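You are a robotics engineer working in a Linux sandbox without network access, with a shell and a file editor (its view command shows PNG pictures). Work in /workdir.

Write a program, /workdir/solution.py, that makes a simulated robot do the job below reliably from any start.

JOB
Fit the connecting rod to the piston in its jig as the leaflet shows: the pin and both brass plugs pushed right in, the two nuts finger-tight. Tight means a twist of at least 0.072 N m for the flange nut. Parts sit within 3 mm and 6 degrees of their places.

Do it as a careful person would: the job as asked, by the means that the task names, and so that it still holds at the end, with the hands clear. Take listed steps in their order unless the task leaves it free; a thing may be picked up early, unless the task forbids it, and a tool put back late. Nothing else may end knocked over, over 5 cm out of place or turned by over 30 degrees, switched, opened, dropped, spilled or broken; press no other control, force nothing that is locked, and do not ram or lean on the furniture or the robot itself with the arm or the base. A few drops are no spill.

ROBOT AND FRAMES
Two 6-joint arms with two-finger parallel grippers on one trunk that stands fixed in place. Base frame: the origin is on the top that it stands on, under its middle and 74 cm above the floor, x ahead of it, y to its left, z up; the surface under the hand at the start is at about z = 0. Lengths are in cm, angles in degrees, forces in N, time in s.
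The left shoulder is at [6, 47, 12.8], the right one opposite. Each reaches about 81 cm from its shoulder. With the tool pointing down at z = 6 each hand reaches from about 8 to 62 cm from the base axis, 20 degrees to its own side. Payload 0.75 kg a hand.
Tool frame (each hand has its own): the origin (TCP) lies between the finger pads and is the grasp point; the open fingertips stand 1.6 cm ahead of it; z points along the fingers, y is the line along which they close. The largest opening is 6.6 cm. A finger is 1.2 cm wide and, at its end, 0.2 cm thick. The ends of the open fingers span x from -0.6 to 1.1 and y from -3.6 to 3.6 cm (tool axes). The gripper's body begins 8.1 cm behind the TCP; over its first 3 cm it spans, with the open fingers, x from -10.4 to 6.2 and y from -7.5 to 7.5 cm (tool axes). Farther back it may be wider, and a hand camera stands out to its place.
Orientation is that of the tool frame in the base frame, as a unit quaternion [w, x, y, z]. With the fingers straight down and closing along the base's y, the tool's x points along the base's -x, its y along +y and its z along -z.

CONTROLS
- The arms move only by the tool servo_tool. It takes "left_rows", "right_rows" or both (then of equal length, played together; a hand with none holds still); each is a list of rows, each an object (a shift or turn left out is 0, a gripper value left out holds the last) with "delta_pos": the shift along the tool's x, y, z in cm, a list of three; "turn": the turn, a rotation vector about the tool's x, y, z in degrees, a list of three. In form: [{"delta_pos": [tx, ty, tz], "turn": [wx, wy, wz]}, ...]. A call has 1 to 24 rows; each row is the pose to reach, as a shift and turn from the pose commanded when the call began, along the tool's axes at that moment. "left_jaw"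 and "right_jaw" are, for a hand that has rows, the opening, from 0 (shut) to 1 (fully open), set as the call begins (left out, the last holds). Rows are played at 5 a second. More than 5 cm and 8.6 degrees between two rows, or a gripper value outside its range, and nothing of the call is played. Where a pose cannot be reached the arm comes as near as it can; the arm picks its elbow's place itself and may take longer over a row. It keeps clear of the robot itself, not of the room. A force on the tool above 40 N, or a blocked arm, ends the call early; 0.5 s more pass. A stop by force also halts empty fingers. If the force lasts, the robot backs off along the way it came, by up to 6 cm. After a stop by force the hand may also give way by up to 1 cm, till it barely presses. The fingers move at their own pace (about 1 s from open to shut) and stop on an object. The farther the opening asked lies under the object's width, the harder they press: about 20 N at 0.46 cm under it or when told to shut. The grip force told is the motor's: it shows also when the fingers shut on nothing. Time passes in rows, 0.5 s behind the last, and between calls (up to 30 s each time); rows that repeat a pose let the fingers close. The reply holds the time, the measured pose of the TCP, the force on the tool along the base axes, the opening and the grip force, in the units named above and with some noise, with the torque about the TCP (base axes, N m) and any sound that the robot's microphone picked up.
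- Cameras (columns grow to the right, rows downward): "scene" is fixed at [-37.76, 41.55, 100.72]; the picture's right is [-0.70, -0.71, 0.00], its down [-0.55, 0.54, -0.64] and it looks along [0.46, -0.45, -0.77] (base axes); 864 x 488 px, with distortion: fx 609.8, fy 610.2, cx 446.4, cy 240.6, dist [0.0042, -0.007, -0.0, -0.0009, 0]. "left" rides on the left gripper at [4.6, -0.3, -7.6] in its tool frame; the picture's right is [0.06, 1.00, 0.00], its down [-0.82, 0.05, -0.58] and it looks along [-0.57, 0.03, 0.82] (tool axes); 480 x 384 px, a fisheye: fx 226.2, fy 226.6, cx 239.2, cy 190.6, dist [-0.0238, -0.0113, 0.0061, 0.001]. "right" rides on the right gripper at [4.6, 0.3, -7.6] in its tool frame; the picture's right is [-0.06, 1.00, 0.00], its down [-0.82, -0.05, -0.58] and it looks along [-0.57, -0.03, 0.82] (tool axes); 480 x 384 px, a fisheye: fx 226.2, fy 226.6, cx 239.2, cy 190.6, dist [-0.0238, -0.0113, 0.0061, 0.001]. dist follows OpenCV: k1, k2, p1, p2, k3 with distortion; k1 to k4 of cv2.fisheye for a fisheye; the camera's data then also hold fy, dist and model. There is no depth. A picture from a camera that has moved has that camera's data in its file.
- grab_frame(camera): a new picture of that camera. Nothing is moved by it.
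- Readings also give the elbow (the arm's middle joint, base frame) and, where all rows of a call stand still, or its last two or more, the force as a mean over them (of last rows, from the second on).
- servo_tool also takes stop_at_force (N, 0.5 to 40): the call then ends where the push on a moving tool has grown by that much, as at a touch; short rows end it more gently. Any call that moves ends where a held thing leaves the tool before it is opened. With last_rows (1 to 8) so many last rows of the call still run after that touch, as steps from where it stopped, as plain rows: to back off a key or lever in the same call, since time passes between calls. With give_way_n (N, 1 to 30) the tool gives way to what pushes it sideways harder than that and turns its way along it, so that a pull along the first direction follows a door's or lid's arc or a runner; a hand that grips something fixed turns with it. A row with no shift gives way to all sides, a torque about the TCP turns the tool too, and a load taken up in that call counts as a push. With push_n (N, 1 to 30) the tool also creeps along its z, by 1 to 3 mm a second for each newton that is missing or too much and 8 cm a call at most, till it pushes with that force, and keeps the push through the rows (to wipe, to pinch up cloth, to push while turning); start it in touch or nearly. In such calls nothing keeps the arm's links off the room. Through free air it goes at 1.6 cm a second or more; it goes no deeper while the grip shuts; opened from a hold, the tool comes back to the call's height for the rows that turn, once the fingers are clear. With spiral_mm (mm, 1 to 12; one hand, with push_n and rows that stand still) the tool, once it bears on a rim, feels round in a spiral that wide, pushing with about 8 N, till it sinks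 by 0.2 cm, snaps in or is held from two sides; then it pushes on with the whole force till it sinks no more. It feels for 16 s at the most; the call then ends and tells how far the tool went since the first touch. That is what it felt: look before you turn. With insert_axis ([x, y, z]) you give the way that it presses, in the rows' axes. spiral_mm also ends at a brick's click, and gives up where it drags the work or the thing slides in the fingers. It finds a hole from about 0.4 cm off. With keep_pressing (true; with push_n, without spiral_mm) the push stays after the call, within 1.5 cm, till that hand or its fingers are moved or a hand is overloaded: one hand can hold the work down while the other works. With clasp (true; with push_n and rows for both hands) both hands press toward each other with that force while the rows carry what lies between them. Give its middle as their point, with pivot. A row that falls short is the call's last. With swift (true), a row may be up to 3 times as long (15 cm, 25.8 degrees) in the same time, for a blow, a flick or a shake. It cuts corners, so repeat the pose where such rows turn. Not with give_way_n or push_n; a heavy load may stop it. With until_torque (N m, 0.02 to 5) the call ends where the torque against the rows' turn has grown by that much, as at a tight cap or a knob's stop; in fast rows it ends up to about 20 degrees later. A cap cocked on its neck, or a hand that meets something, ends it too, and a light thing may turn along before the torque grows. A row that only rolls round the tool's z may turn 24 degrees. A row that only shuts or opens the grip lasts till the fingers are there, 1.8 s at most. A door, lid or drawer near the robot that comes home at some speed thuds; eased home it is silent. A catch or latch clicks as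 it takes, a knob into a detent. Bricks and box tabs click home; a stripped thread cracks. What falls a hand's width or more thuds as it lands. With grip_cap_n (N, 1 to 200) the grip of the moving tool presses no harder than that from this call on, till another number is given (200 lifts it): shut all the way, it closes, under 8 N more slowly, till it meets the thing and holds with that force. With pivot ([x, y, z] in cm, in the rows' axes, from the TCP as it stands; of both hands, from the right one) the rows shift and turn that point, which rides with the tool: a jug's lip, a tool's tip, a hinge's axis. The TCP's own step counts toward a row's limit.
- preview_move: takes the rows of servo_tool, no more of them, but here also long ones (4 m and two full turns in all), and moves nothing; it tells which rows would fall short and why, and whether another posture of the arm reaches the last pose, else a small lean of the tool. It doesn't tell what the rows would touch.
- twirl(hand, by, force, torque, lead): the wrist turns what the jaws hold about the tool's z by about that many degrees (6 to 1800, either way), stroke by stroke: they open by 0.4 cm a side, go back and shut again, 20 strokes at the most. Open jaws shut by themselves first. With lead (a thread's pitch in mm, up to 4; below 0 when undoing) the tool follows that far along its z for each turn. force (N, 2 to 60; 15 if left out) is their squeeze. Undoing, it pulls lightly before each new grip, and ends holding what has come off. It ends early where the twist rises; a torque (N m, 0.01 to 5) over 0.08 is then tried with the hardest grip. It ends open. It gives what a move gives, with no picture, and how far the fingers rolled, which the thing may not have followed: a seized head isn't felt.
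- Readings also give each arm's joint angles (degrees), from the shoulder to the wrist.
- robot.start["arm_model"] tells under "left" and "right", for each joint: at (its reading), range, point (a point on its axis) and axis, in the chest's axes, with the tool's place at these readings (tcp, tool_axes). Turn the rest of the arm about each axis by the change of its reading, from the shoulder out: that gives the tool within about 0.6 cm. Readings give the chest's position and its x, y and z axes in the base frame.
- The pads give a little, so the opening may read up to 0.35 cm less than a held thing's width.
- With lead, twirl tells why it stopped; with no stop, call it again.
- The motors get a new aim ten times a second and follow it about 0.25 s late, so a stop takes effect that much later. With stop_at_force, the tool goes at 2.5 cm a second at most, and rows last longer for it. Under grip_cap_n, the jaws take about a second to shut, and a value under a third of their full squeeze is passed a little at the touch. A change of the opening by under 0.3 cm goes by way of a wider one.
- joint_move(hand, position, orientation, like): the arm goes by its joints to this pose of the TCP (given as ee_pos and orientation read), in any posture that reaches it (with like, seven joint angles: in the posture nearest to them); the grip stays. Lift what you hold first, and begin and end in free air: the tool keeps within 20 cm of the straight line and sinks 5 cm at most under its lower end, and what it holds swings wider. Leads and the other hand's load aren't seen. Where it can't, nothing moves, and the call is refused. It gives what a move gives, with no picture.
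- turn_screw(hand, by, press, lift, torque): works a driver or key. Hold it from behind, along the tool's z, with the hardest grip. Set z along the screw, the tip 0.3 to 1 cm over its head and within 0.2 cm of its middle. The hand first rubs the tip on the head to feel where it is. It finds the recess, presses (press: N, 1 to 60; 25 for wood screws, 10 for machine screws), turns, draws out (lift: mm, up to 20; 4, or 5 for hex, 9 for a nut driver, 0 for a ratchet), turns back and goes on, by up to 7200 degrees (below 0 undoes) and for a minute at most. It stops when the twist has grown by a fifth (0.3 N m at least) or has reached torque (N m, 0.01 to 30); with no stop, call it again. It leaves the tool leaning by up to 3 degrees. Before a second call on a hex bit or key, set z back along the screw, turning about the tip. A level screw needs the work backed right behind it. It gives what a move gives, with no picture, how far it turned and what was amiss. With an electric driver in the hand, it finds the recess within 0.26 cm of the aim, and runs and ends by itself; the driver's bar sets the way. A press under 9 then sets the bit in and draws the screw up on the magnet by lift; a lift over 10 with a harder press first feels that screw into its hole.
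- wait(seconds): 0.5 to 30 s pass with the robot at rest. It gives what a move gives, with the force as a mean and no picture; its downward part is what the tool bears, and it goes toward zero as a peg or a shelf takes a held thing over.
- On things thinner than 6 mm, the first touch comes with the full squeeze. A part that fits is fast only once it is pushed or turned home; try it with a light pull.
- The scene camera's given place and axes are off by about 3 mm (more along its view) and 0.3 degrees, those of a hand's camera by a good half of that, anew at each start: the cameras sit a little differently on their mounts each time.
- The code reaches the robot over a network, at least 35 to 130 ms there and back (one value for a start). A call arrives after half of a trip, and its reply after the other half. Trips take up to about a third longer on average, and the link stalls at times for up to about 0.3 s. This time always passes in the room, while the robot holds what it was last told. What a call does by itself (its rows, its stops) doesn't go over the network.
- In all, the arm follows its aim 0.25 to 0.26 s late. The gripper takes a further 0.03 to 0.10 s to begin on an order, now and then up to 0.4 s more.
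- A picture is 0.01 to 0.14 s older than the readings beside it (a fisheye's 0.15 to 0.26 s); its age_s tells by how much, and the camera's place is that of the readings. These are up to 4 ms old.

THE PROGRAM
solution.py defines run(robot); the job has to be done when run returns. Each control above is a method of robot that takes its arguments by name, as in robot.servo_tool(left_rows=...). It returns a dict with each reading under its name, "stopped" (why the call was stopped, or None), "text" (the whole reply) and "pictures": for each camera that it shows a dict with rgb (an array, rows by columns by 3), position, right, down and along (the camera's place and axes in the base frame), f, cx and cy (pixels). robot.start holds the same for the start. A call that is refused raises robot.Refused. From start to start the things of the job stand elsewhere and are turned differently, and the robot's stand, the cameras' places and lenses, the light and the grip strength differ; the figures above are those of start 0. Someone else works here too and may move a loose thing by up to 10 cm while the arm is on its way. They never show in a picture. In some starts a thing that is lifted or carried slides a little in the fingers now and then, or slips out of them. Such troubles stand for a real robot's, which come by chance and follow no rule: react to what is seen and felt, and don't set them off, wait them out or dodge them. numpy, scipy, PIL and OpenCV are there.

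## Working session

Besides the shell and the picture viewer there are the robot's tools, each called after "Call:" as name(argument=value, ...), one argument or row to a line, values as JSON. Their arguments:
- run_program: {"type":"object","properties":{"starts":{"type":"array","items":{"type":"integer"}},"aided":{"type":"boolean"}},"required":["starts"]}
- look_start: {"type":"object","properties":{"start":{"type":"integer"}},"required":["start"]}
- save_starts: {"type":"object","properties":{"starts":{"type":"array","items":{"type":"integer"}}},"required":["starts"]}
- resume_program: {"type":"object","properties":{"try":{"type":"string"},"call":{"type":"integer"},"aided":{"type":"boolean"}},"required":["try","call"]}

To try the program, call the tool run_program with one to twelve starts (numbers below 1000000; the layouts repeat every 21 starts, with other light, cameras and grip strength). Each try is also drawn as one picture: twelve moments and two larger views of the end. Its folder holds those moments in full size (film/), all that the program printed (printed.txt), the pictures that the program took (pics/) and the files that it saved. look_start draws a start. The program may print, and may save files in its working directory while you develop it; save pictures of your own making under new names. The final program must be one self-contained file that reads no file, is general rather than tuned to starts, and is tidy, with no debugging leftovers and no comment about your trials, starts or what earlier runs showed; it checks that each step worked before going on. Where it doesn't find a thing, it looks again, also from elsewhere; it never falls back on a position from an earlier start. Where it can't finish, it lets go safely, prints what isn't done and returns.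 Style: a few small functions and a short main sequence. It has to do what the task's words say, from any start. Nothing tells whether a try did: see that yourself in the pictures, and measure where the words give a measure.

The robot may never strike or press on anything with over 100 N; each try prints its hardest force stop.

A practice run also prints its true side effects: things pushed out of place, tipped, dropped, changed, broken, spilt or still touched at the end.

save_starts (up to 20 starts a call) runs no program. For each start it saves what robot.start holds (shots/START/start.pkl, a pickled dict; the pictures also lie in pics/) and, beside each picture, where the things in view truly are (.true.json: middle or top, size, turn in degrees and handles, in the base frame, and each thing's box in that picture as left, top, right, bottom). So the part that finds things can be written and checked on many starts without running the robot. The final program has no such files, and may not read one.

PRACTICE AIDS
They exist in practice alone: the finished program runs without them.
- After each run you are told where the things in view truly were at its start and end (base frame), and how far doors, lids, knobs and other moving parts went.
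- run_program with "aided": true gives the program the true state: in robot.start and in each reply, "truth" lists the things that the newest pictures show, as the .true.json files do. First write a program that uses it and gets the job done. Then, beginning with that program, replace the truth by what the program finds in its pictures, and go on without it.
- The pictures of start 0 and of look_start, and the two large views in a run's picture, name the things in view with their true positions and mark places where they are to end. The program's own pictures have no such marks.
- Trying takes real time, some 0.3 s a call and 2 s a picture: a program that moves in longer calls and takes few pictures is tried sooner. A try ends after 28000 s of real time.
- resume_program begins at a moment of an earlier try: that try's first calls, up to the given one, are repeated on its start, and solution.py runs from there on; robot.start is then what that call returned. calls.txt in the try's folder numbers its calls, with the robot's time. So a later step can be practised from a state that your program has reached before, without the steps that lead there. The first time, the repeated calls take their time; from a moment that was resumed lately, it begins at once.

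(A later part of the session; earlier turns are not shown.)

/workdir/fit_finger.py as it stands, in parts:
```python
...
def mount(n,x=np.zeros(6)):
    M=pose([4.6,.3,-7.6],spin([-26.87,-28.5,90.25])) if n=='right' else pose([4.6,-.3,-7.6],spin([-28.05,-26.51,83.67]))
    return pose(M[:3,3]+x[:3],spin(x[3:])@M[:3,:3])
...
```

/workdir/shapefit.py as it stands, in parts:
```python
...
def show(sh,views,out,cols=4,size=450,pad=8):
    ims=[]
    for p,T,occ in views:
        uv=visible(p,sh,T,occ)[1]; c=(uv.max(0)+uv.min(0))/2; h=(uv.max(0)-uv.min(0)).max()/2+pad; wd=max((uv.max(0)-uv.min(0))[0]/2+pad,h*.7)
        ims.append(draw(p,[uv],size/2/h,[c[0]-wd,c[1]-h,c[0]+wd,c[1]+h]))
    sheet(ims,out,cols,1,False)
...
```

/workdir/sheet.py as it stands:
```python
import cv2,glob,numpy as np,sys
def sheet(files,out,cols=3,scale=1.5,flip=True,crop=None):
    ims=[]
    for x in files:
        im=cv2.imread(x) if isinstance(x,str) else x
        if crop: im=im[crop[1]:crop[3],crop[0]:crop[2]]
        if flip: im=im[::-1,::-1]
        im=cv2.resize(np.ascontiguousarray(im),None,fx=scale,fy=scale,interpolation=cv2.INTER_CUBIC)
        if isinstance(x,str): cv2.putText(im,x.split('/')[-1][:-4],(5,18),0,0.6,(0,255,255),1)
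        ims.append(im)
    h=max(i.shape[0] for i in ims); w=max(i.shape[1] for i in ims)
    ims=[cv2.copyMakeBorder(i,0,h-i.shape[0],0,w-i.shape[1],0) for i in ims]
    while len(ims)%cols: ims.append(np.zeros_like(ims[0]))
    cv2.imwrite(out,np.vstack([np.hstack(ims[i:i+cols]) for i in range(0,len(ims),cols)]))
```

View /workdir/tmp/layouts.png

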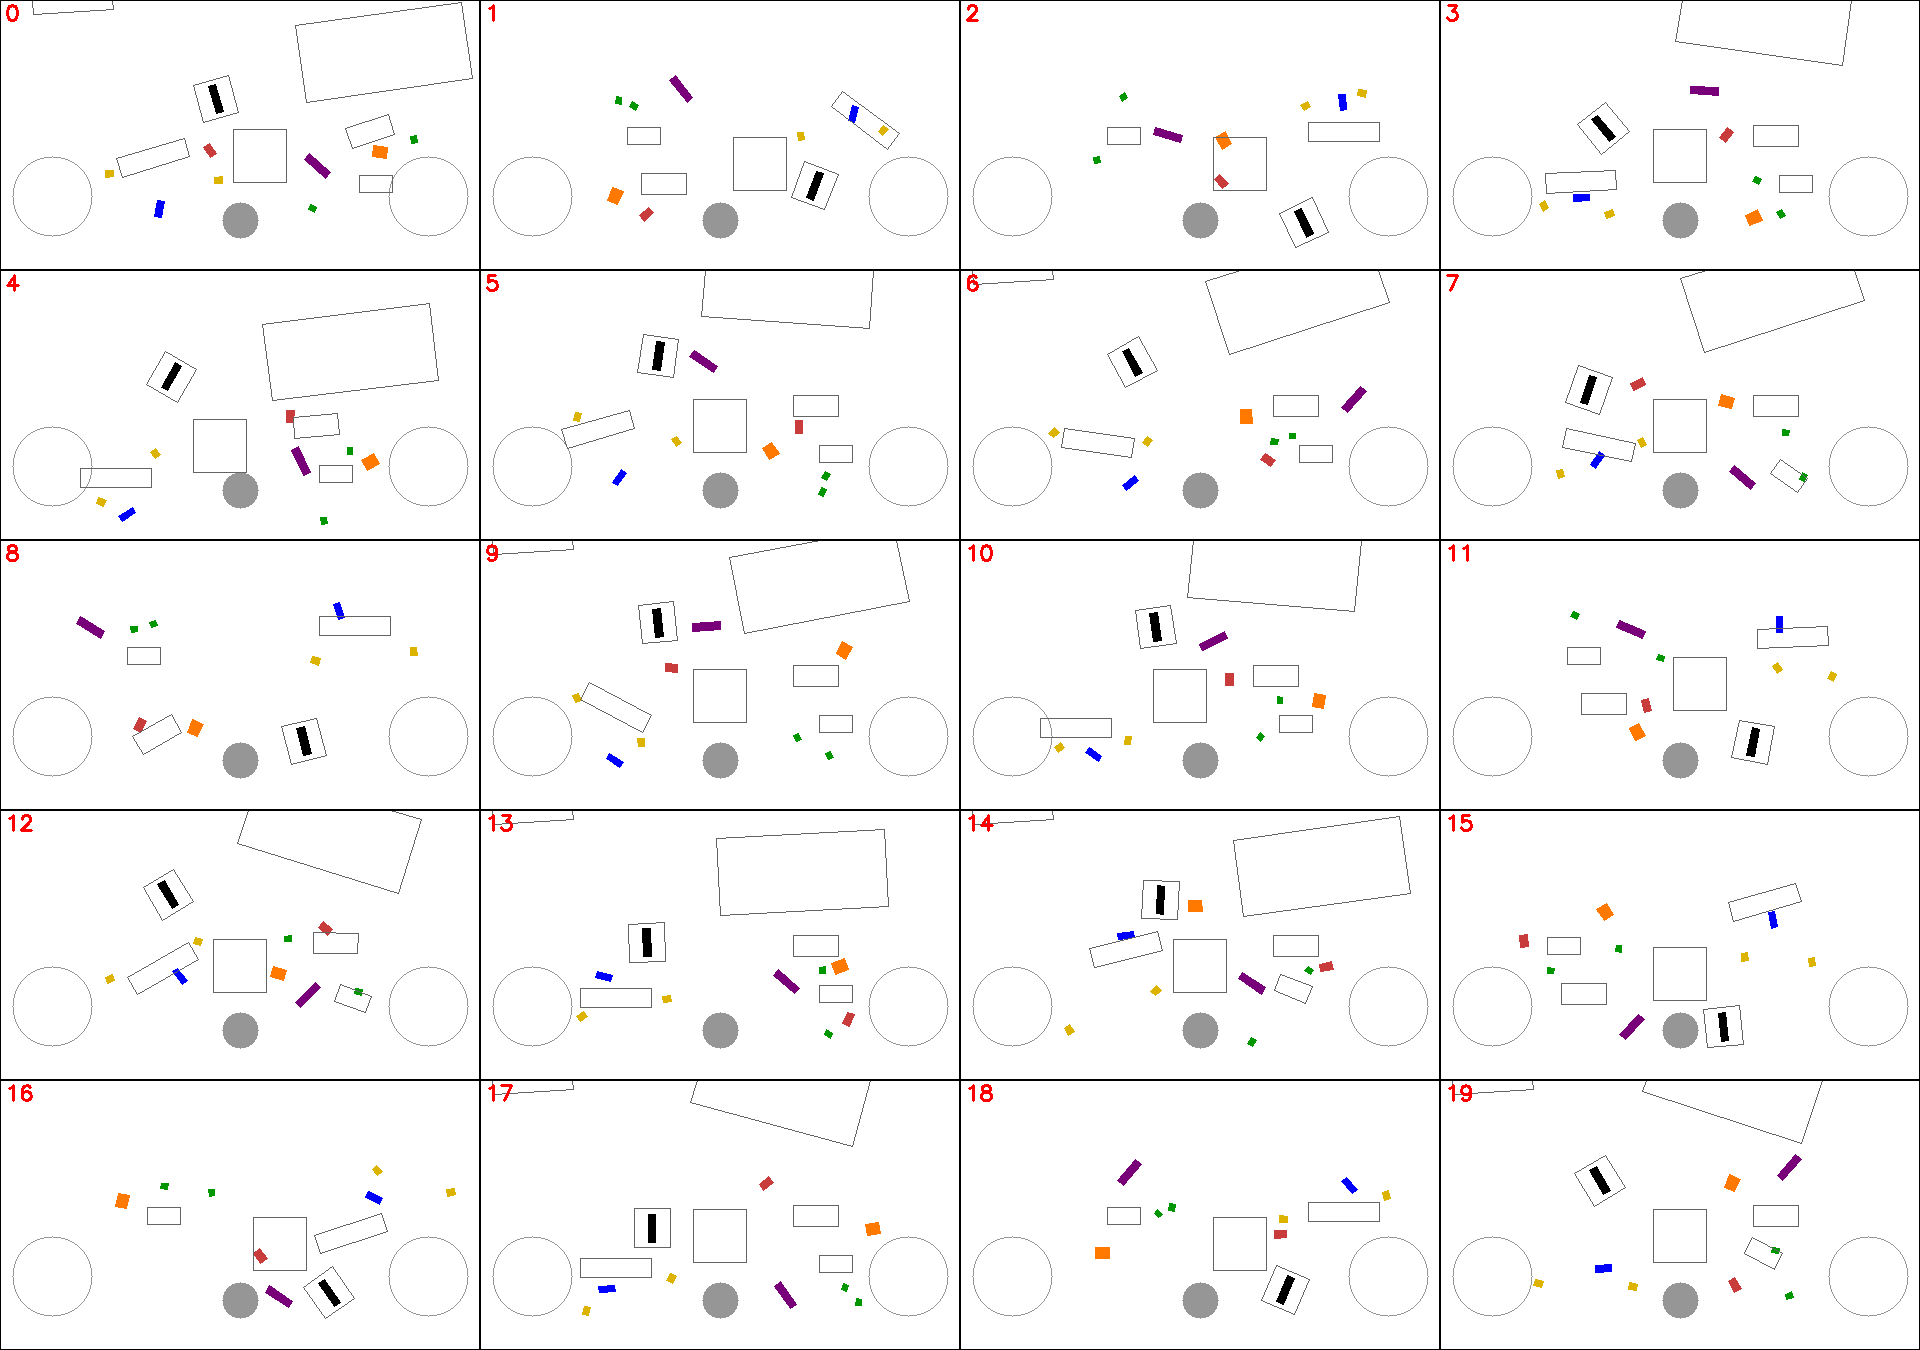

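```bash
mkdir -p /workdir/src && cd /workdir/src && cat > a_geometry.py <<'E'
"""Fit a connecting rod to a piston in its jig. Lengths are in cm, angles in degrees."""
import cv2
import numpy as np
from numpy.linalg import inv, norm
from scipy import ndimage
from scipy.optimize import least_squares
from scipy.spatial.transform import Rotation

cv2.setNumThreads(1)


class Trouble(Exception):
    """A step did not go as planned."""


# ---------------------------------------------------------------- poses

def axis_turn(axis, angle):
    c, s = np.cos(np.radians(angle)), np.sin(np.radians(angle))
    j, k = (axis + 1) % 3, (axis + 2) % 3
    T = np.eye(4)
    T[j, j], T[k, k], T[k, j], T[j, k] = c, c, s, -s
    return T


def Rx(angle):
    return axis_turn(0, angle)


def Ry(angle):
    return axis_turn(1, angle)


def Rz(angle):
    return axis_turn(2, angle)


def at(x=0.0, y=0.0, z=0.0):
    return np.array([[1.0, 0, 0, x], [0, 1, 0, y], [0, 0, 1, z], [0, 0, 0, 1]])


def pose(six):
    """The pose given by a shift and a rotation vector."""
    T = at(*six[:3])
    T[:3, :3] = cv2.Rodrigues(np.radians(np.asarray(six[3:], float)))[0]
    return T


def six(T):
    return np.r_[T[:3, 3], np.degrees(Rotation.from_matrix(T[:3, :3]).as_rotvec())]


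def apply(T, points):
    return np.asarray(points, float) @ T[:3, :3].T + T[:3, 3]


def unit(v):
    return v / (norm(v, axis=-1, keepdims=True) + 1e-12)


def heading(v):
    return np.degrees(np.arctan2(v[1], v[0]))


def line(start, end, step=3.0):
    """Poses along the straight way from start to end."""
    d = six(inv(start) @ end)
    count = int(max(norm(d[:3]) / step, norm(d[3:]) / 7)) + 1
    return [start @ pose(d * (i + 1) / count) for i in range(count)]


DOWN = Ry(180)


E
cat > b_shapes.py <<'E'
# ---------------------------------------------------------------- shapes of the things

def loft(loops, ends=True):
    """Triangles through closed loops, counter-clockwise about the way they advance."""
    loops = np.asarray(loops, float)
    k, m, _ = loops.shape
    corners = np.vstack([loops.reshape(-1, 3), loops[0].mean(0), loops[-1].mean(0)])
    faces = []
    for a in range(m):
        b = (a + 1) % m
        for i in range(0, (k - 1) * m, m):
            faces += [(i + a, i + b, i + m + b), (i + a, i + m + b, i + m + a)]
        if ends:
            faces += [(k * m, b, a), (k * m + 1, k * m - m + a, k * m - m + b)]
    return corners[np.array(faces)]


def circle(radius, z=0.0, sides=24):
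    a = np.arange(sides) * 2 * np.pi / sides
    return np.c_[radius * np.cos(a), radius * np.sin(a), np.full(sides, z)]


def lathe(profile, sides=24, ends=True):
    return loft([circle(r, z, sides) for r, z in profile], ends)


def tube(inner, outer, z0, z1):
    return lathe([(inner, z0), (outer, z0), (outer, z1), (inner, z1), (inner, z0)], ends=False)


def prism(outline, z0, z1):
    return loft([np.c_[outline, np.full(len(outline), z)] for z in (z0, z1)])


def taper(*levels):
    """A solid through rectangles, each given as (x0, x1, y0, y1, z)."""
    return loft([[(a, c, z), (b, c, z), (b, d, z), (a, d, z)] for a, b, c, d, z in levels])


def box(x0, x1, y0, y1, z0, z1):
    return taper((x0, x1, y0, y1, z0), (x0, x1, y0, y1, z1))


def plate(half_x, half_y, height, corner=0.6):
    a = np.radians([q * 90 + k * 22.5 for q in range(4) for k in range(5)])
    centres = np.repeat([(1, 1), (-1, 1), (-1, -1), (1, -1)], 5, 0) * [half_x - corner, half_y - corner]
    return prism(centres + corner * np.c_[np.cos(a), np.sin(a)], 0, height)


def arc(inner, outer, z0, z1, start, end):
    section = [(inner, 0, z0), (inner, 0, z1), (outer, 0, z1), (outer, 0, z0)]
    return loft([apply(Rz(a), section) for a in np.linspace(start, end, 13)])


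def saddle(half, ys, lows, highs):
    return loft([[(-half, y, a), (-half, y, b), (half, y, b), (half, y, a)] for y, a, b in zip(ys, lows, highs)])


def moved(T, solids):
    return [apply(T, solid) for solid in solids]


def paired(*solids):
    return [*solids, *moved(Rz(180), solids)]


def posts(foot, top):
    """Two posts with the pockets that take the ears of the rod."""
    return paired(box(-0.7, 0.7, 3.16, 4.3, foot, top - 2), box(-1.49, 1.49, 3.07, 4.31, top - 2, top - 1.2),
                  box(-1.49, 1.49, 3.55, 4.31, top - 1.2, top), box(1.25, 1.49, 3.07, 3.55, top - 1.2, top),
                  box(-1.49, -1.25, 3.07, 3.55, top - 1.2, top))


class Shape:
    """Solids, with sample points on the edges that a picture may show."""

    def __init__(self, solids, step=0.25):
        self.solids, self.faces = solids, np.vstack(solids)
        rows = []
        for solid in solids:
            normals = unit(np.cross(solid[:, 1] - solid[:, 0], solid[:, 2] - solid[:, 0]))
            unpaired = {}
            for face, normal in zip(solid.round(5), normals):
                for a, b in zip(face, np.roll(face, -1, 0)):
                    other = unpaired.pop((*b, *a), None)
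                    if other is None:
                        unpaired[(*a, *b)] = normal
                    elif normal @ other < 0.9995:
                        n = int(norm(b - a) / step) + 1
                        rows += [(a + (b - a) * (i + 0.5) / n, (b - a) / n, normal, other) for i in range(n)]
        self.points, self.along, self.left, self.right = np.moveaxis(np.array(rows), 1, 0)
        self.sharp = (self.left * self.right).sum(1) < 0.75


def jig_solids():
    """The jig with the piston: x runs along the pin, the origin is on the bench."""
    y = np.linspace(-1.4, 1.4, 5)
    boss = prism([*zip(np.sqrt(2.9 ** 2 - y * y), y), (1.04, 1.4), (1.04, -1.4)], 5.8, 8.7)
    bolts = [apply(at(5.5, side), lathe([(0.69, 1), (0.69, 1.69)], 12)) for side in (5.5, -5.5)]
    return [plate(6.6, 6.6, 1), lathe([(3.39, 1), (3.39, 5.8)], 32), *posts(1, 16.3),
            *paired(boss, arc(2.55, 2.9, 5.8, 9.4, 28.9, 151.1), *bolts)]


def rod_solids():
    """The origin is the centre of the big end, the studs point along z."""
    a = np.linspace(np.pi, 0, 13)
    big_end = saddle(0.95, [-3.5, *1.55 * np.cos(a), 3.5], np.full(15, -2.1), [0, *-1.55 * np.sin(a), 0])
    shank = taper(*[(-0.45, 0.45, -w, w, z) for w, z in ((0.57, -9), (0.73, -3.7), (1.35, -2.1))])
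    return [big_end, shank, apply(at(z=-10) @ Ry(90), tube(0.81, 1.23, -0.83, 0.83)),
            *paired(apply(at(y=2.55), lathe([(0.35, 0), (0.35, 3.3)], 16)))]


def cap_solids():
    a = np.linspace(np.pi, 0, 13)
    y = np.r_[-1.82, 1.45 * np.cos(a), 1.82]
    return [saddle(0.85, y, np.r_[0, 1.45 * np.sin(a), 0], 2.27 - 0.09 * y * y),
            *paired(box(-0.92, 0.92, 1.82, 3.5, 0, 2.25), apply(at(y=2.55), lathe([(0.46, -0.01), (0.46, 2.26)], 12)))]


def finger_solids(gap):
    return paired(apply(at(y=gap / 2), taper((-1.5, 1.5, 0, 3.4, -7.3), (-2.9, 2.7, 0.5, 3.1, -5.3),
                                             (-2.17, 1.92, 0.4, 2.63, -4), (-0.17, 0.8, 0, 0.22, 1.6))))


JIG = Shape(jig_solids(), 0.4)
ROD = Shape(rod_solids())
ROD_HOLDER = Shape(moved(at(z=-13), [plate(4.5, 4.8, 1.12), *posts(1.12, 12.1)]) + ROD.solids, 0.35)
PIN = Shape(moved(Ry(90), [tube(0.46, 0.8, -2, 2)]), 0.2)
PLUG = Shape(moved(Ry(90), [lathe([(0.8, -1), (0.8, -0.15), (0.44, -0.15), (0.44, 1)])]), 0.15)
SHELL = Shape(moved(Ry(90), [arc(1.4, 1.55, -0.95, 0.95, -90, 90)]), 0.15)
MANDREL = Shape(moved(Ry(90), [lathe([(1.7, -1.4), (1.7, -1.15), (1.4, -1.15), (1.4, 1.15), (1.7, 1.15), (1.7, 1.4)])]))
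CAP = Shape(cap_solids(), 0.2)
NUT = Shape([lathe([(0.82, 0), (0.82, 0.15)]), lathe([(0.74, 0.15), (0.74, 1.05)], 6),
             lathe([(0.42, -0.01), (0.42, 1.06)], 12)], 0.15)


E
cat > c_pictures.py <<'E'
# ---------------------------------------------------------------- pictures

class Picture:
    """A hand camera's picture. Its place follows the arm's calibration as that improves."""

    def __init__(self, data, arm):
        self.rgb, self.arm, self.joints, self.gap = data["rgb"], arm, arm.joints, arm.gap
        self.focal, self.centre = np.array([data["f"], data["fy"]]), np.array([data["cx"], data["cy"]])
        self.lens = [*data["dist"][::-1], 1]

    @property
    def tool(self):
        return self.arm.tool_at(self.joints)

    @property
    def camera(self):
        return self.tool @ self.arm.mount

    def project(self, X):
        """The pixels of points given in the camera's frame."""
        r = np.hypot(X[..., :1], X[..., 1:2]) + 1e-9
        angle = np.arctan2(r, X[..., 2:])
        return self.centre + self.focal * X[..., :2] * angle * np.polyval(self.lens, angle ** 2) / r

    def ray(self, pixels):
        flat = (pixels - self.centre) / self.focal
        angle = bent = norm(flat, axis=-1, keepdims=True)
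        for _ in range(5):
            angle = bent / np.polyval(self.lens, angle ** 2)
        return np.concatenate([unit(flat) * np.sin(angle), np.cos(angle)], -1)

    def inside(self, pixels):
        return (abs(pixels - self.centre) < [232, 184]).all(-1) & (norm(pixels - self.centre, axis=-1) < 232)

    def outline(self, shape, T, others=()):
        """The visible edge points of a shape at T: their indices, pixels, normals and lengths."""
        to_camera = inv(self.camera)
        X, eye = apply(to_camera @ T, shape.points), (inv(T) @ self.camera)[:3, 3] - shape.points
        left, right, pixels = (shape.left * eye).sum(1) > 0, (shape.right * eye).sum(1) > 0, self.project(X)
        i = np.flatnonzero(((left != right) | (left & shape.sharp)) & self.inside(pixels))
        screens = [apply(to_camera @ T, shape.faces), *moved(inv(self.arm.mount), finger_solids(self.gap)),
                   *moved(to_camera, others)]
        i = i[~hidden(X[i], np.vstack(screens))]
        step = 100 * (self.project(X[i] + 0.01 * shape.along[i] @ (to_camera @ T)[:3, :3].T) - pixels[i])
        return i, pixels[i], unit(step)[:, ::-1] * [-1, 1], np.minimum(norm(step, axis=1), 4)

    def gradients(self):
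        smooth = cv2.GaussianBlur(self.rgb.astype(np.float32), (0, 0), 0.6)
        return cv2.Sobel(smooth, -1, 1, 0, scale=1 / 8), cv2.Sobel(smooth, -1, 0, 1, scale=1 / 8)

    def edges_near(self, pixels, normals, reach):
        """The nearest strong edge along each normal, and the trust in it (0 to 1)."""
        offsets = np.arange(-reach - 0.5, reach + 0.6, 0.5)
        spots = (pixels[:, None] + offsets[:, None] * normals[:, None]).astype(np.float32)
        gx, gy = (cv2.remap(g, spots, None, cv2.INTER_CUBIC) for g in self.gradients())
        nx, ny = normals.T[:, :, None, None]
        g = np.maximum(norm(gx * nx + gy * ny, axis=2) - 0.7 * norm(gy * nx - gx * ny, axis=2), 0)
        peak = (g[:, 1:-1] > g[:, :-2]) & (g[:, 1:-1] >= g[:, 2:]) & (g[:, 1:-1] > 1.5)
        j = (peak * np.sqrt(g[:, 1:-1]) * np.exp(-(offsets[1:-1] / reach) ** 2)).argmax(1)
        rows = np.arange(len(j))
        a, b, c, found = g[rows, j], g[rows, j + 1], g[rows, j + 2], peak[rows, j]
        shift = offsets[j + 1] + found * 0.25 * (a - c) / np.minimum(a - 2 * b + c, -1e-6)
        return pixels + shift[:, None] * normals, found * b / (b + 5)

    def best_shift(self, shape, T, reach):
        """Swing a shape about the camera to where its outline best meets the picture's edges."""
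        _, pixels, normals, lengths = self.outline(shape, T)
        gx, gy = self.gradients()
        bins = np.round(np.arctan2(normals[:, 1], normals[:, 0]) * 8 / np.pi) % 8
        votes = np.zeros((2 * reach + 1,) * 2)
        for k in range(8):
            c, s = float(np.cos(k * np.pi / 8)), float(np.sin(k * np.pi / 8))
            g = np.maximum(norm(gx * c + gy * s, axis=2) - norm(gy * c - gx * s, axis=2), 0)
            field = np.pad(cv2.GaussianBlur(g / (g + 5), (0, 0), 1), reach)
            for (u, v), length in zip(pixels[bins == k].round().astype(int), lengths[bins == k]):
                votes += length * field[v:v + 2 * reach + 1, u:u + 2 * reach + 1]
        middle = pixels.mean(0) if len(pixels) else self.centre
        turn = np.cross(self.ray(middle), self.ray(middle + cv2.minMaxLoc(votes)[3] - reach))
        return self.camera @ pose([0, 0, 0, *np.degrees(turn)]) @ inv(self.camera) @ T


def hidden(X, faces):
    """Which points lie behind a triangle, all in a camera's frame."""
    a, b, c = np.moveaxis(faces, 1, 0)
    normal = np.cross(b - a, c - a)
    depth = (normal * a).sum(1)
    a, b, c, normal, depth = (v[depth < -1e-9] for v in (a, b, c, normal, depth))
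    X = X - 0.06 * unit(X)
    return ((X @ np.cross(a, b).T <= 0) & (X @ np.cross(b, c).T <= 0) & (X @ np.cross(c, a).T <= 0)
            & (X @ normal.T < depth)).any(1)


def robust_step(residuals, x, spread, scale):
    """Refine x against pixel residuals and a prior about zero; also gives the information on x."""
    r = residuals(x)
    J = np.array([residuals(x + d) - r for d in 1e-4 * np.eye(len(x))]).T / 1e-4
    prior, step = np.diag(1 / np.square(spread)), np.zeros(len(x))
    for _ in range(6):
        weighted = J.T / (1 + ((r + J @ step) / scale) ** 2)
        step = -np.linalg.solve(weighted @ J + prior, weighted @ r + prior @ x)
    return x + step, weighted @ J


def fit(pictures, shape, T, spread, reaches=(6, 4, 3, 2, 2), others=()):
    """Lay a shape's outline on the pictures' edges, starting at T and free by spread along its own axes.

    Gives the pose, how well the outline is borne out (0 to 1) and the information on the pose.
    """
    x, score, information = np.zeros(6), 0, np.zeros((6, 6))
    for reach in reaches:
        matches, support, total = [], 0, 30
        for picture in pictures:
            i, pixels, normals, lengths = picture.outline(shape, T @ pose(x), others)
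            if len(i):
                found, trust = picture.edges_near(pixels, normals, reach)
                weights = normals * np.sqrt(lengths * trust / 2)[:, None]
                matches.append((picture, inv(picture.camera) @ T, shape.points[i], found, weights))
                support += lengths * trust @ np.exp(-((found - pixels) ** 2).sum(1) / 1.5)
                total += lengths.sum()
        if not matches:
            break
        score = support / total
        x, information = robust_step(lambda x: np.concatenate([
            ((picture.project(apply(seen @ pose(x), points)) - found) * weights).sum(1)
            for picture, seen, points, found, weights in matches]), x, spread, reach / 5)
    return T @ pose(x), score, information


def find_mount(picture):
    """Where the camera really sits on the hand, from the outline of the open fingers."""
    corners = np.array([[-2.17, 0.55, -4], [-0.17, 0, 1.6], [0.8, 0, 1.6], [0.8, 0.22, 1.6], [1.92, 2.63, -4]])
    corners[:, 1] += picture.gap / 2
    runs = [(0, np.linspace(0.02, 0.95, 24)), (1, np.linspace(0.15, 0.85, 10)), (3, np.linspace(0.03, 0.6, 16))]
    points = np.array([[corners[i] + (corners[i + 1] - corners[i]) * (t + dt) for i, ts in runs for t in ts]
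                       for dt in (0, 0.001)])
    points = np.concatenate([points, points * [1, -1, 1]], 1)

    def pixels(x):
        return picture.project(apply(inv(picture.arm.mount @ pose(x)), points))

    x = np.zeros(6)
    for reach in (12, 8, 6, 4, 3, 2, 2):
        here, ahead = pixels(x)
        normals = unit(ahead - here)[:, ::-1] * [-1, 1]
        found, trust = picture.edges_near(here, normals, reach)
        x, _ = robust_step(lambda x: np.sqrt(trust) * ((pixels(x)[0] - found) * normals).sum(1),
                           x, [0.15] * 3 + [0.2] * 3, reach / 4)
    return picture.arm.mount @ pose(x)


E
cat > d_arm.py <<'E'
# ---------------------------------------------------------------- arms

LOWEST, HIGHEST = np.array([-170, -100, 10, -165, 10, -170]), np.array([170, 67, 174, 165, 123, 170])
UPPER_ARM, FOREARM, HAND = np.hypot(6, 30), 30.0, 19.97
MOUNTS = {"left": pose([4.6, -0.3, -7.6, -28.05, -26.51, 83.67]), "right": pose([4.6, 0.3, -7.6, -26.87, -28.5, 90.25])}


def forward(q):
    """The tool's pose seen from the shoulder."""
    return (Rz(q[0]) @ Ry(q[1]) @ at(6, 0, 30) @ Ry(q[2] - 90) @ at(FOREARM)
            @ Rx(q[3]) @ Ry(q[4]) @ Rx(q[5]) @ at(HAND) @ Ry(90))


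def inverse(T):
    """The joint angles for a tool pose seen from the shoulder; the arm is stretched if it is too far."""
    x, y, z = T[:3, 3] - HAND * T[:3, 2]
    d = np.clip(norm([x, y, z]), 2, UPPER_ARM + FOREARM - 1e-6)
    waist, rise = heading((x, y)), heading((np.hypot(x, y), z))
    upper = rise + np.degrees(np.arccos((UPPER_ARM ** 2 + d * d - FOREARM ** 2) / (2 * UPPER_ARM * d)))
    fore = rise - np.degrees(np.arccos((FOREARM ** 2 + d * d - UPPER_ARM ** 2) / (2 * FOREARM * d)))
    shoulder = heading((6, 30)) - upper
    M = Ry(fore) @ Rz(-waist) @ T @ Ry(-90)
    return np.array([waist, shoulder, 90 - fore - shoulder, heading((-M[2, 0], M[1, 0])),
                     np.degrees(np.arccos(np.clip(M[0, 0], -1, 1))), heading((M[0, 2], M[0, 1]))])


class Arm:
    """One arm, moved in true poses: its readings are corrected by what it has seen of the jig."""

    def __init__(self, robot, name):
        self.robot, self.name, self.side = robot, name, 1 if name == "left" else -1
        self.shoulder, self.mount = at(6, 47 * self.side, 12.79), MOUNTS[name]
        self.error = np.zeros(12)
        self.reply = robot.start
        self.sent = self.reading

    @property
    def reading(self):
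        w, x, y, z = self.reply[self.name + "_orientation"]
        return pose([*self.reply[self.name + "_ee_pos"], *Rotation.from_quat([x, y, z, w]).as_rotvec(degrees=True)])

    @property
    def joints(self):
        return inverse(inv(self.shoulder) @ self.reading)

    @property
    def gap(self):
        return self.reply[self.name + "_gripper_width"]

    @property
    def tool(self):
        return self.tool_at(self.joints)

    def tool_at(self, q):
        return self.shoulder @ pose(self.error[6:]) @ forward(q + self.error[:6])

    def joints_for(self, T):
        return inverse(inv(self.shoulder @ pose(self.error[6:])) @ T) - self.error[:6]

    def reaches(self, T, margin=0):
        q = self.joints_for(T)
        return (q > LOWEST + margin).all() and (q < HIGHEST - margin).all() and q[2] > 24 + margin

    @property
    def aim(self):
        """The true pose that the last command stands for."""
        return self.tool_at(inverse(inv(self.shoulder) @ self.sent))

    def follow(self, path, gap=None, **options):
        """Play poses as rows. Tells whether all were played."""
        if gap is not None:
            options[self.name + "_jaw"] = float(np.clip(gap / 6.6, 0, 1))
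        commands = [self.shoulder @ forward(self.joints_for(T)) for T in path]
        for first in range(0, len(commands), 24):
            steps = [six(inv(self.sent) @ T) for T in commands[first:first + 24]]
            options[self.name + "_rows"] = [{"delta_pos": list(d[:3]), "turn": list(d[3:])} for d in steps]
            self.reply = self.robot.servo_tool(**options)
            self.sent = self.sent @ pose(steps[-1])
            if self.reply["stopped"] or "out of reach" in self.reply["text"]:
                self.sent = self.reading
                return False
        return True

    def move(self, T, step=3.0, hold=1, **options):
        return self.follow(line(self.aim, T, step) + [T] * hold, **options)

    def swing(self, start, end):
        """Poses from start to end along which every joint turns evenly."""
        a, b = self.joints_for(start), self.joints_for(end)
        coarse = [self.tool_at(q) for q in np.linspace(a, b, 9)]
        steps = np.array([six(inv(A) @ B) for A, B in zip(coarse, coarse[1:])])
        count = int(8 * max(norm(steps[:, :3], axis=1).max() / 4, norm(steps[:, 3:], axis=1).max() / 8)) + 1
        return [self.tool_at(q) for q in np.linspace(a, b, count + 1)[1:]]

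    def grip(self, gap, **options):
        self.follow([self.aim] * 3, gap, **options)

    def look(self):
        return Picture(self.robot.grab_frame(camera=self.name)["pictures"][self.name], self)


E
cd /workdir && cat > build.py <<'E'
import glob
src=''.join(open(f).read() for f in sorted(glob.glob('/workdir/src/[a-z]_*.py')))
open('/workdir/asm.py','w').write(src.rstrip()+'\n')
print(len(src.splitlines()),'lines')
E
python build.py
cat > offline.py <<'E'
from asm import *
import pickle,time
from sheet import sheet
np.set_printoptions(precision=2,suppress=True,linewidth=170)
class Fake:
    def __init__(s,r): s.start=r
def load(path):
    out,truth=pickle.load(open(path,'rb')); arms={n:Arm(Fake(out[0][1]),n) for n in('left','right')}; pics=[]
    for n,r,p,tag in out:
        if n=='scene': continue
        arms[n].reply=r; pic=Picture(p,arms[n]); pic.tag=tag; pics.append(pic)
    return arms,pics,truth
def draw(p,uvs,scale=3,box=None,flip=True):
    im=cv2.resize(p.rgb[:,:,::-1],None,fx=scale,fy=scale,interpolation=cv2.INTER_CUBIC)
    for uv,col in zip(uvs,[(0,0,255),(255,255,0),(0,255,255),(255,0,255)]*5):
        for u,v in uv: cv2.circle(im,(int(((u+.5)*scale-.5)*8),int(((v+.5)*scale-.5)*8)),6,col,-1,cv2.LINE_AA,3)
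    if box is not None: b=np.maximum((np.array(box)*scale).astype(int),0); im=im[b[1]:b[3],b[0]:b[2]]
    return np.ascontiguousarray(im[::-1,::-1]) if flip else im
def closeup(p,uvs,size=400,pad=8):
    uv=np.vstack(uvs)
    if not len(uv): return draw(p,[],size/480)
    c=(uv.max(0)+uv.min(0))/2; h=(uv.max(0)-uv.min(0)).max()/2+pad
    return draw(p,uvs,size/2/h,[c[0]-h,c[1]-h,c[0]+h,c[1]+h])
TRUTH=pickle.load(open('/workdir/truth.pkl','rb'))
E
cat > t_cal.py <<'E'
from offline import *
for s in (0,1,5,7,14,16):
    arms,pics,truth=load(f'runs/013_start{s}/out.pkl')
    P=[t for t in truth if t['name']=='piston'][0]; J=at(*P['centre'][:2])@Rz(P['yaw'])
    for n,a in arms.items():
        ms=[six(inv(a.mount)@find_mount(p)) for p in pics if p.arm is a]
        print(s,n,np.mean(ms,0),np.std(ms,0)); a.mount=a.mount@pose(np.median(ms,0))
    t0=time.time(); obs=[]
    for p in pics:
        if p.tag!='jig': continue
        T,sc,H=fit([p],JIG,p.best_shift(JIG,J,30),[2,2,2,4,4,4],(8,6,4,3,2,2)); obs.append((p,inv(p.camera)@T,H,sc))
    print('  scores',np.array([o[3] for o in obs]),time.time()-t0,'sigma',np.sqrt(np.diag(inv(obs[0][2]))))
    def f(x):
        arms['left'].error=x[:12]; arms['right'].error=x[12:24]; Jx=J@pose([x[24],x[25],0,0,0,x[26]]); R=[]
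        for p,seen,H,sc in obs:
            C=inv(H+1e-3*np.eye(6))*2+np.diag([.02]*3+[.05]*3)**2
            R.append(np.linalg.cholesky(inv(C)).T@six(inv(p.camera@seen)@Jx))
        return np.r_[np.concatenate(R),x[:24]/np.tile([1,1,1,2,2,2,.2,.2,.2,.3,.3,.3],2)]
    t0=time.time(); r=least_squares(f,np.zeros(27)); f(r.x); print('  ',r.x[:12],'\n  ',r.x[12:24],'\n  ',r.x[24:],r.cost,time.time()-t0)
    Jx=J@pose([r.x[24],r.x[25],0,0,0,r.x[26]])
    print('  rms',np.sqrt(np.mean([six(inv(p.camera@seen)@Jx)**2 for p,seen,H,sc in obs],0)))
E
OMP_NUM_THREADS=1 python t_cal.py
```

```text
461 lines
0 left [ 0.09  0.14  0.16  0.    0.1  -0.02] [0.   0.   0.   0.02 0.01 0.01]
0 right [ 0.2  -0.11 -0.17  0.    0.08  0.15] [0.   0.   0.   0.01 0.01 0.02]
  scores [0.55 0.55 0.56 0.61 0.56 0.58 0.57 0.61] 1.1171610355377197 sigma [0.05 0.02 0.06 0.11 0.28 0.27]
   [ 1.29 -0.26 -0.32 -2.44  1.34 -1.45  0.01  0.16  0.18 -0.04  0.34  0.12] 
   [-0.98  0.02 -0.41  1.91  1.04 -0.33 -0.01 -0.16 -0.09  0.39  0.36 -0.09] 
   [0.11 0.2  0.3 ] 12.819569303018515 0.31839871406555176
  rms [0.03 0.02 0.05 0.09 0.1  0.16]
1 left [ 0.14 -0.03  0.05 -0.04  0.13  0.08] [0.01 0.   0.01 0.01 0.02 0.01]
1 right [ 0.19 -0.07  0.19 -0.04  0.05 -0.1 ] [0.   0.   0.   0.01 0.01 0.01]
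  scores [0.49 0.51 0.53 0.55 0.5  0.53 0.55 0.59] 1.191939353942871 sigma [0.05 0.02 0.06 0.11 0.3  0.28]
   [-0.52  0.4  -0.14 -0.41  0.41 -0.18  0.01  0.01 -0.07 -0.15 -0.14 -0.05] 
   [ 0.8   0.49  0.42 -1.42  0.83  2.49 -0.01 -0.01  0.2   0.36  0.11  0.07] 
   [-0.07  0.63  0.26] 16.87347707685388 0.3017995357513428
  rms [0.02 0.05 0.04 0.12 0.14 0.11]
5 left [ 0.08 -0.09  0.02  0.04  0.11 -0.13] [0.   0.   0.01 0.02 0.02 0.02]
5 right [-0.09  0.09 -0.07 -0.03 -0.05  0.09] [0.   0.   0.01 0.01 0.01 0.02]
  scores [0.58 0.6  0.61 0.64 0.51 0.54 0.51 0.54] 1.159395456314087 sigma [0.04 0.02 0.05 0.1  0.25 0.25]
   [-0.55 -0.21  0.15  2.5  -1.33 -1.21 -0.01  0.05  0.25  0.08  0.4  -0.05] 
   [ 0.02 -0.15  0.69  0.1  -1.76 -2.35  0.01 -0.05  0.19  0.07  0.39  0.  ] 
   [-0.11  0.46  0.01] 19.17031541580388 0.2501182556152344
  rms [0.03 0.03 0.05 0.09 0.08 0.2 ]
7 left [ 0.04  0.02  0.19 -0.01  0.09 -0.02] [0.   0.   0.   0.01 0.01 0.01]
7 right [-0.02 -0.31  0.1   0.03 -0.05 -0.06] [0.   0.01 0.01 0.02 0.02 0.01]
  scores [0.57 0.58 0.6  0.63 0.5  0.52 0.53 0.54] 1.392240285873413 sigma [0.04 0.02 0.06 0.1  0.26 0.25]
   [-0.02  0.21  0.4  -0.59 -1.65  1.3   0.01 -0.08  0.07  0.   -0.38 -0.  ] 
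   [ 0.54  0.41 -0.15 -2.71 -0.37 -0.4  -0.01  0.08 -0.08  0.36 -0.14  0.05] 
   [ 0.19  0.41 -0.07] 32.269644662002904 0.40844202041625977
  rms [0.05 0.06 0.06 0.12 0.14 0.13]
14 left [ 0.05 -0.11 -0.08  0.01  0.11  0.16] [0.   0.   0.   0.01 0.01 0.01]
14 right [-0.07  0.07  0.11 -0.03 -0.06 -0.1 ] [0.   0.01 0.01 0.01 0.02 0.02]
  scores [0.6  0.59 0.61 0.65 0.54 0.56 0.54 0.58] 1.503906488418579 sigma [0.04 0.02 0.05 0.1  0.25 0.24]
   [-1.08  0.18  0.24  4.47 -0.82  0.45 -0.05  0.1   0.08  0.16 -0.3  -0.1 ] 
   [-0.81 -0.14 -0.38  4.21 -1.46  0.15  0.05 -0.1  -0.01  0.15  0.15 -0.07] 
   [-0.47  0.37  0.69] 15.533058662516112 0.4392204284667969
  rms [0.03 0.02 0.02 0.08 0.17 0.05]
16 left [ 0.17 -0.   -0.16  0.03  0.12  0.04] [0.   0.   0.   0.01 0.01 0.01]
16 right [ 0.02 -0.07  0.1  -0.04  0.02 -0.03] [0.   0.   0.   0.01 0.01 0.02]
  scores [0.48 0.51 0.53 0.56 0.58 0.6  0.58 0.62] 1.6798064708709717 sigma [0.05 0.02 0.06 0.11 0.29 0.28]
   [ 0.47 -0.19  0.29  0.16  0.25 -0.01 -0.   -0.02  0.27  0.04  0.21  0.04] 
   [-0.5   0.36  0.13  0.47  0.3   0.88  0.    0.02  0.17  0.79  0.51 -0.05] 
   [-0.03 -0.12  0.15] 52.60228825513152 0.6289119720458984
  rms [0.08 0.06 0.08 0.11 0.18 0.21]
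```

```bash
cd /workdir && cat > t_cal2.py <<'E'
from offline import *
import os
if not os.path.exists('tmp/cal2.pkl'):
  ALL={}
  for s in (0,1,2,5,7,8,11,14,15,16):
    arms,pics,truth=load(f'runs/013_start{s}/out.pkl')
    P=[t for t in truth if t['name']=='piston'][0]; J=at(*P['centre'][:2])@Rz(P['yaw'])
    for n,a in arms.items(): a.mount=find_mount([p for p in pics if p.arm is a][0])
    obs=[]
    for p in pics:
        if len(p.outline(JIG,J)[0])<330: continue
        T,sc,H=fit([p],JIG,p.best_shift(JIG,J,30),[2,2,2,4,4,4],(8,6,4,3,2,2,1.5))
        if sc>.4: obs.append((p.arm.name,p.joints,inv(p.tool)@T,H,sc,p.tag))
    ALL[s]=(J,obs)
  pickle.dump(ALL,open('tmp/cal2.pkl','wb'))
ALL=pickle.load(open('tmp/cal2.pkl','rb'))
def lever(q):
    r=np.radians; up=6*np.cos(r(q[1]))+30*np.sin(r(q[1])); fo=30*np.cos(r(q[1]+q[2]-90))
    T=forward(q); h=Rz(-q[0])[:3,:3]@T[:3,2]; Rf=(Rz(q[0])@Ry(q[1]+q[2]-90)); g=np.cross(T[:3,2],[0,0,-1])
    return np.array([up/30+.6*fo/30+.12*h[0],fo/30+.2*h[0],g@Rf[:3,0],g@(Rf@Rx(q[3]))[:3,1]])
for kind in ('base','nobase','grav','scale','grav+mount','grav+nobase'):
  print(kind); tot=0; G=[]
  for s,(J,obs) in ALL.items():
    def f(x,raw=False):
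        Jx=J@pose([x[0],x[1],0,0,0,x[2]]); R=[]
        for n,q,seen,H,sc,tag in obs:
            e=x[3:31] if n=='left' else x[31:59]; dq=e[:6]+e[16:22]*(q-[0,0,90,0,70,0])/100; dq[1:5]+=e[12:16]*lever(q)
            T=at(6,47 if n=='left' else -47,12.79)@pose(e[6:12])@forward(q+dq)@pose(e[22:28])
            C=inv(H+1e-3*np.eye(6))*2+np.diag([.02]*3+[.05]*3)**2; d=six(inv(T@seen)@Jx)
            R.append(d if raw else np.linalg.cholesky(inv(C)).T@d)
        return np.array(R) if raw else np.r_[np.concatenate(R),x[3:]/np.tile(sig,2)]
    t=1e-3
    sig=np.r_[1,1,1,2,2,2,([t]*6 if 'nobase' in kind else [.2,.2,.2,.3,.3,.3]),[1 if 'grav' in kind else t]*4,[1 if 'scale' in kind else t]*6,([.04]*3+[.2]*3 if 'mount' in kind else [t]*6)]
    r=least_squares(f,np.zeros(59),x_scale=np.r_[1,1,1,sig,sig],max_nfev=8); tot+=r.cost; G.append(np.r_[r.x[15:19],r.x[43:47]] if kind=='grav' else np.r_[r.x[25:31],r.x[53:59]] if 'mount' in kind else np.r_[r.x[9:15],r.x[37:43]])
    print(f'{s}:{len(obs)}:{r.cost:.0f}',end=' ')
  print(tot); print(np.mean(G,0),np.std(G,0))
E
time OMP_NUM_THREADS=1 python t_cal2.py
```

```text
base
0:12:38 1:12:70 2:12:50 5:12:36 7:12:129 8:11:46 11:11:35 14:12:25 15:12:24 16:12:108 562.207453276373
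[ 0.    0.06  0.13 -0.07  0.1   0.   -0.   -0.06  0.01  0.28  0.23  0.01] [0.03 0.09 0.08 0.11 0.28 0.07 0.03 0.09 0.2  0.28 0.25 0.06]
nobase
0:12:75 1:12:79 2:12:63 5:12:53 7:12:132 8:11:73 11:11:54 14:12:44 15:12:30 16:12:143 744.989795764215
[-0.  0.  0. -0.  0.  0.  0. -0.  0.  0.  0. -0.] [0. 0. 0. 0. 0. 0. 0. 0. 0. 0. 0. 0.]
grav
0:12:28 1:12:66 2:12:44 5:12:24 7:12:108 8:11:26 11:11:31 14:12:20 15:12:18 16:12:85 448.8858457112244
[ 0.09  0.1   0.29  0.23  0.05  0.14 -0.3   0.01] [0.23 0.36 0.4  0.45 0.35 0.58 0.58 0.31]
scale
0:12:23 1:12:62 2:12:39 5:12:22 7:12:104 8:11:25 11:11:26 14:12:17 15:12:16 16:12:84 416.9733157184218
[-0.    0.05 -0.01 -0.07  0.1  -0.01  0.   -0.05  0.03  0.24  0.22  0.  ] [0.03 0.07 0.06 0.12 0.24 0.07 0.03 0.07 0.09 0.25 0.22 0.05]
grav+mount
0:12:15 1:12:53 2:12:36 5:12:19 7:12:89 8:11:16 11:11:18 14:12:13 15:12:11 16:12:64 335.26566246552886
[ 0.03  0.02 -0.   -0.03  0.04 -0.01  0.01  0.   -0.   -0.11 -0.13 -0.  ] [0.02 0.01 0.   0.1  0.11 0.02 0.02 0.02 0.   0.09 0.1  0.02]
grav+nobase
0:12:49 1:12:73 2:12:55 5:12:33 7:12:112 8:11:46 11:11:45 14:12:32 15:12:23 16:12:117 584.8451743399631
[ 0.  0.  0. -0.  0.  0. -0. -0.  0.  0.  0. -0.] [0. 0. 0. 0. 0. 0. 0. 0. 0. 0. 0. 0.]
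real	2m11.389s
user	2m11.070s
sys	0m0.249s
```

```bash
cd /workdir && cat > t_cal3.py <<'E'
from offline import *
ALL=pickle.load(open('tmp/cal2.pkl','rb'))
for s in (7,16,1):
    J,obs=ALL[s]
    def f(x,raw=False):
        Jx=J@pose([x[0],x[1],0,0,0,x[2]]); R=[]
        for n,q,seen,H,sc,tag in obs:
            e=x[3:21] if n=='left' else x[21:39]
            T=at(6,47 if n=='left' else -47,12.79)@pose(e[6:12])@forward(q+e[:6])@pose(e[12:18])
            C=inv(H+1e-3*np.eye(6))*2+np.diag([.02]*3+[.05]*3)**2; d=six(inv(T@seen)@Jx)
            R.append(d if raw else np.linalg.cholesky(inv(C)).T@d)
        return np.array(R) if raw else np.r_[np.concatenate(R),x[3:]/np.tile(sig,2)]
    sig=np.r_[1,1,1,2,2,2,[.2,.2,.2,.3,.3,.3],[.04]*3+[.2]*3]
    r=least_squares(f,np.zeros(39),x_scale=np.r_[1,1,1,sig,sig],loss='cauchy',f_scale=2)
    for o,d,w in zip(obs,f(r.x,True),r.fun[:6*len(obs)].reshape(-1,6)): print(s,o[0],o[5],round(o[4],2),o[1].round(),d,round(w@w))
E
OMP_NUM_THREADS=1 python t_cal3.py; python - <<'E'
from offline import *
arms,pics,truth=load('runs/013_start7/out.pkl'); J=at(16,0)@Rz(-90); ims=[]
for p in pics:
    if p.tag!='jig': continue
    T,sc,H=fit([p],JIG,p.best_shift(JIG,J,30),[2,2,2,4,4,4],(8,6,4,3,2,2)); ims.append(closeup(p,[p.outline(JIG,T)[1]],480))
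sheet(ims,'tmp/a.png',4,1,False)
E
```

```text
7 left survey 0.62 [-67.  -2.  79.   0. 104. -67.] [-0.03 -0.01  0.08  0.04 -0.01 -0.02] 1
7 left survey 0.5 [-95. -19.  96.   1. 103. -95.] [-1.12 -0.67  1.35 -3.93  6.28  1.32] 151
7 right survey 0.54 [ 67.  -3.  80.  -0. 103.  67.] [-0.01  0.01  0.01  0.1   0.07 -0.17] 1
7 right survey 0.49 [ 95. -19.  96.  -1. 103.  95.] [-0.09  0.05 -0.21 -0.25 -0.16 -0.03] 1
7 left jig 0.57 [-67. -21. 104.  -7.  78.  23.] [-0.06 -0.01  0.06 -0.04 -0.09 -0.08] 1
7 left jig 0.58 [-62.   7.  74.  -9.  95.  62.] [ 0.14 -0.    0.09 -0.22 -0.43  0.11] 22
7 left jig 0.6 [-83.   5.  77.   3.  94. -23.] [ 0.01  0.02 -0.13 -0.01  0.18 -0.08] 4
7 left jig 0.63 [-77.  16.  63.   1. 105.  13.] [ 0.    0.15 -0.04  0.08 -0.03  0.01] 36
7 right jig 0.5 [ 67. -21. 104.   7.  78. -23.] [ 0.04  0.03  0.08  0.04  0.17 -0.14] 1
7 right jig 0.52 [ 62.   7.  74.   8.  95. -61.] [ 0.02 -0.04 -0.01 -0.15  0.06  0.28] 3
7 right jig 0.53 [83.  5. 77. -3. 94. 23.] [-0.   -0.01 -0.01  0.03 -0.15 -0.05] 2
7 right jig 0.54 [ 77.  15.  63.  -1. 104. -13.] [-0.01  0.03  0.01  0.01  0.04 -0.06] 1
16 left survey 0.5 [-68.  -2.  79.   1. 104. -67.] [ 0.01  0.01  0.02  0.06  0.19 -0.41] 1
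16 left survey 0.47 [-95. -18.  95.   1. 104. -95.] [ 0.37  0.16  0.43 -0.    0.12 -0.34] 6
16 right survey 0.61 [ 67.  -2.  79.  -1. 104.  67.] [0.01 0.01 0.06 0.05 0.01 0.06] 1
16 right survey 0.54 [ 95. -18.  95.  -1. 103.  95.] [ 0.1  -0.1  -0.14 -1.89 -1.85  0.17] 62
16 left jig 0.47 [-76.  -3.  88.  -4.  77.  14.] [0.08 0.03 0.07 0.07 0.03 0.05] 2
16 left jig 0.51 [-70.  29.  42.  -7. 104.  52.] [-0.03  0.01 -0.01  0.11  0.04  0.11] 1
16 left jig 0.53 [-87.  30.  41.   3. 106. -26.] [-0.01  0.01  0.04 -0.11  0.11 -0.25] 2
16 left jig 0.55 [-81.  39.  24.   1. 117.   9.] [ 0.2  -0.06  0.02 -0.07  0.01  0.33] 52
16 right jig 0.58 [ 59. -38. 117.   9.  85. -30.] [-0.01 -0.02  0.04 -0.05 -0.11  0.09] 1
16 right jig 0.6 [ 57. -11.  96.   9.  92. -67.] [-0.02  0.07 -0.05  0.23  0.05 -0.12] 8
16 right jig 0.58 [ 85. -14.  98.  -3.  93.  24.] [ 0.06 -0.01  0.04 -0.07 -0.18  0.22] 5
16 right jig 0.62 [ 77.  -5.  90.  -1.  98. -14.] [-0.01 -0.08  0.   -0.   -0.03 -0.15] 12
1 left survey 0.5 [-67.  -3.  79.   0. 103. -67.] [-0.06  0.   -0.02  0.02  0.21 -0.19] 1
1 left survey 0.45 [-95. -19.  96.   1. 103. -95.] [ 0.08  0.08  0.01  0.54 -0.97 -0.16] 5
1 right survey 0.57 [ 67.  -3.  80.  -0. 103.  67.] [-0.02  0.02  0.16  0.1   0.17  0.13] 4
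1 right survey 0.47 [ 95. -19.  96.  -1. 103.  95.] [ 0.05 -0.26 -0.14 -2.16 -0.69 -0.34] 90
1 left jig 0.49 [-76.  -4.  88.  -5.  77.  14.] [-0.   -0.05 -0.03 -0.    0.11 -0.08] 4
1 left jig 0.51 [-70.  28.  42.  -8. 104.  52.] [-0.02  0.04 -0.    0.08  0.02 -0.01] 2
1 left jig 0.53 [-87.  28.  41.   3. 106. -26.] [ 0.04 -0.04 -0.02 -0.15 -0.09  0.09] 4
1 left jig 0.55 [-81.  38.  25.   0. 117.   9.] [-0.01  0.02 -0.   -0.    0.02  0.01] 1
1 right jig 0.5 [ 58. -39. 117.  10.  85. -30.] [ 0.   -0.05  0.02 -0.11 -0.12 -0.03] 2
1 right jig 0.53 [ 57. -13.  97.   9.  92. -68.] [-0.07  0.05  0.01  0.16  0.13  0.03] 6
1 right jig 0.55 [ 85. -15.  99.  -3.  92.  25.] [ 0.02 -0.   -0.01 -0.06 -0.02  0.24] 2
1 right jig 0.59 [ 77.  -6.  91.  -1.  98. -13.] [ 0.02 -0.04  0.03  0.03 -0.16 -0.17] 5
```

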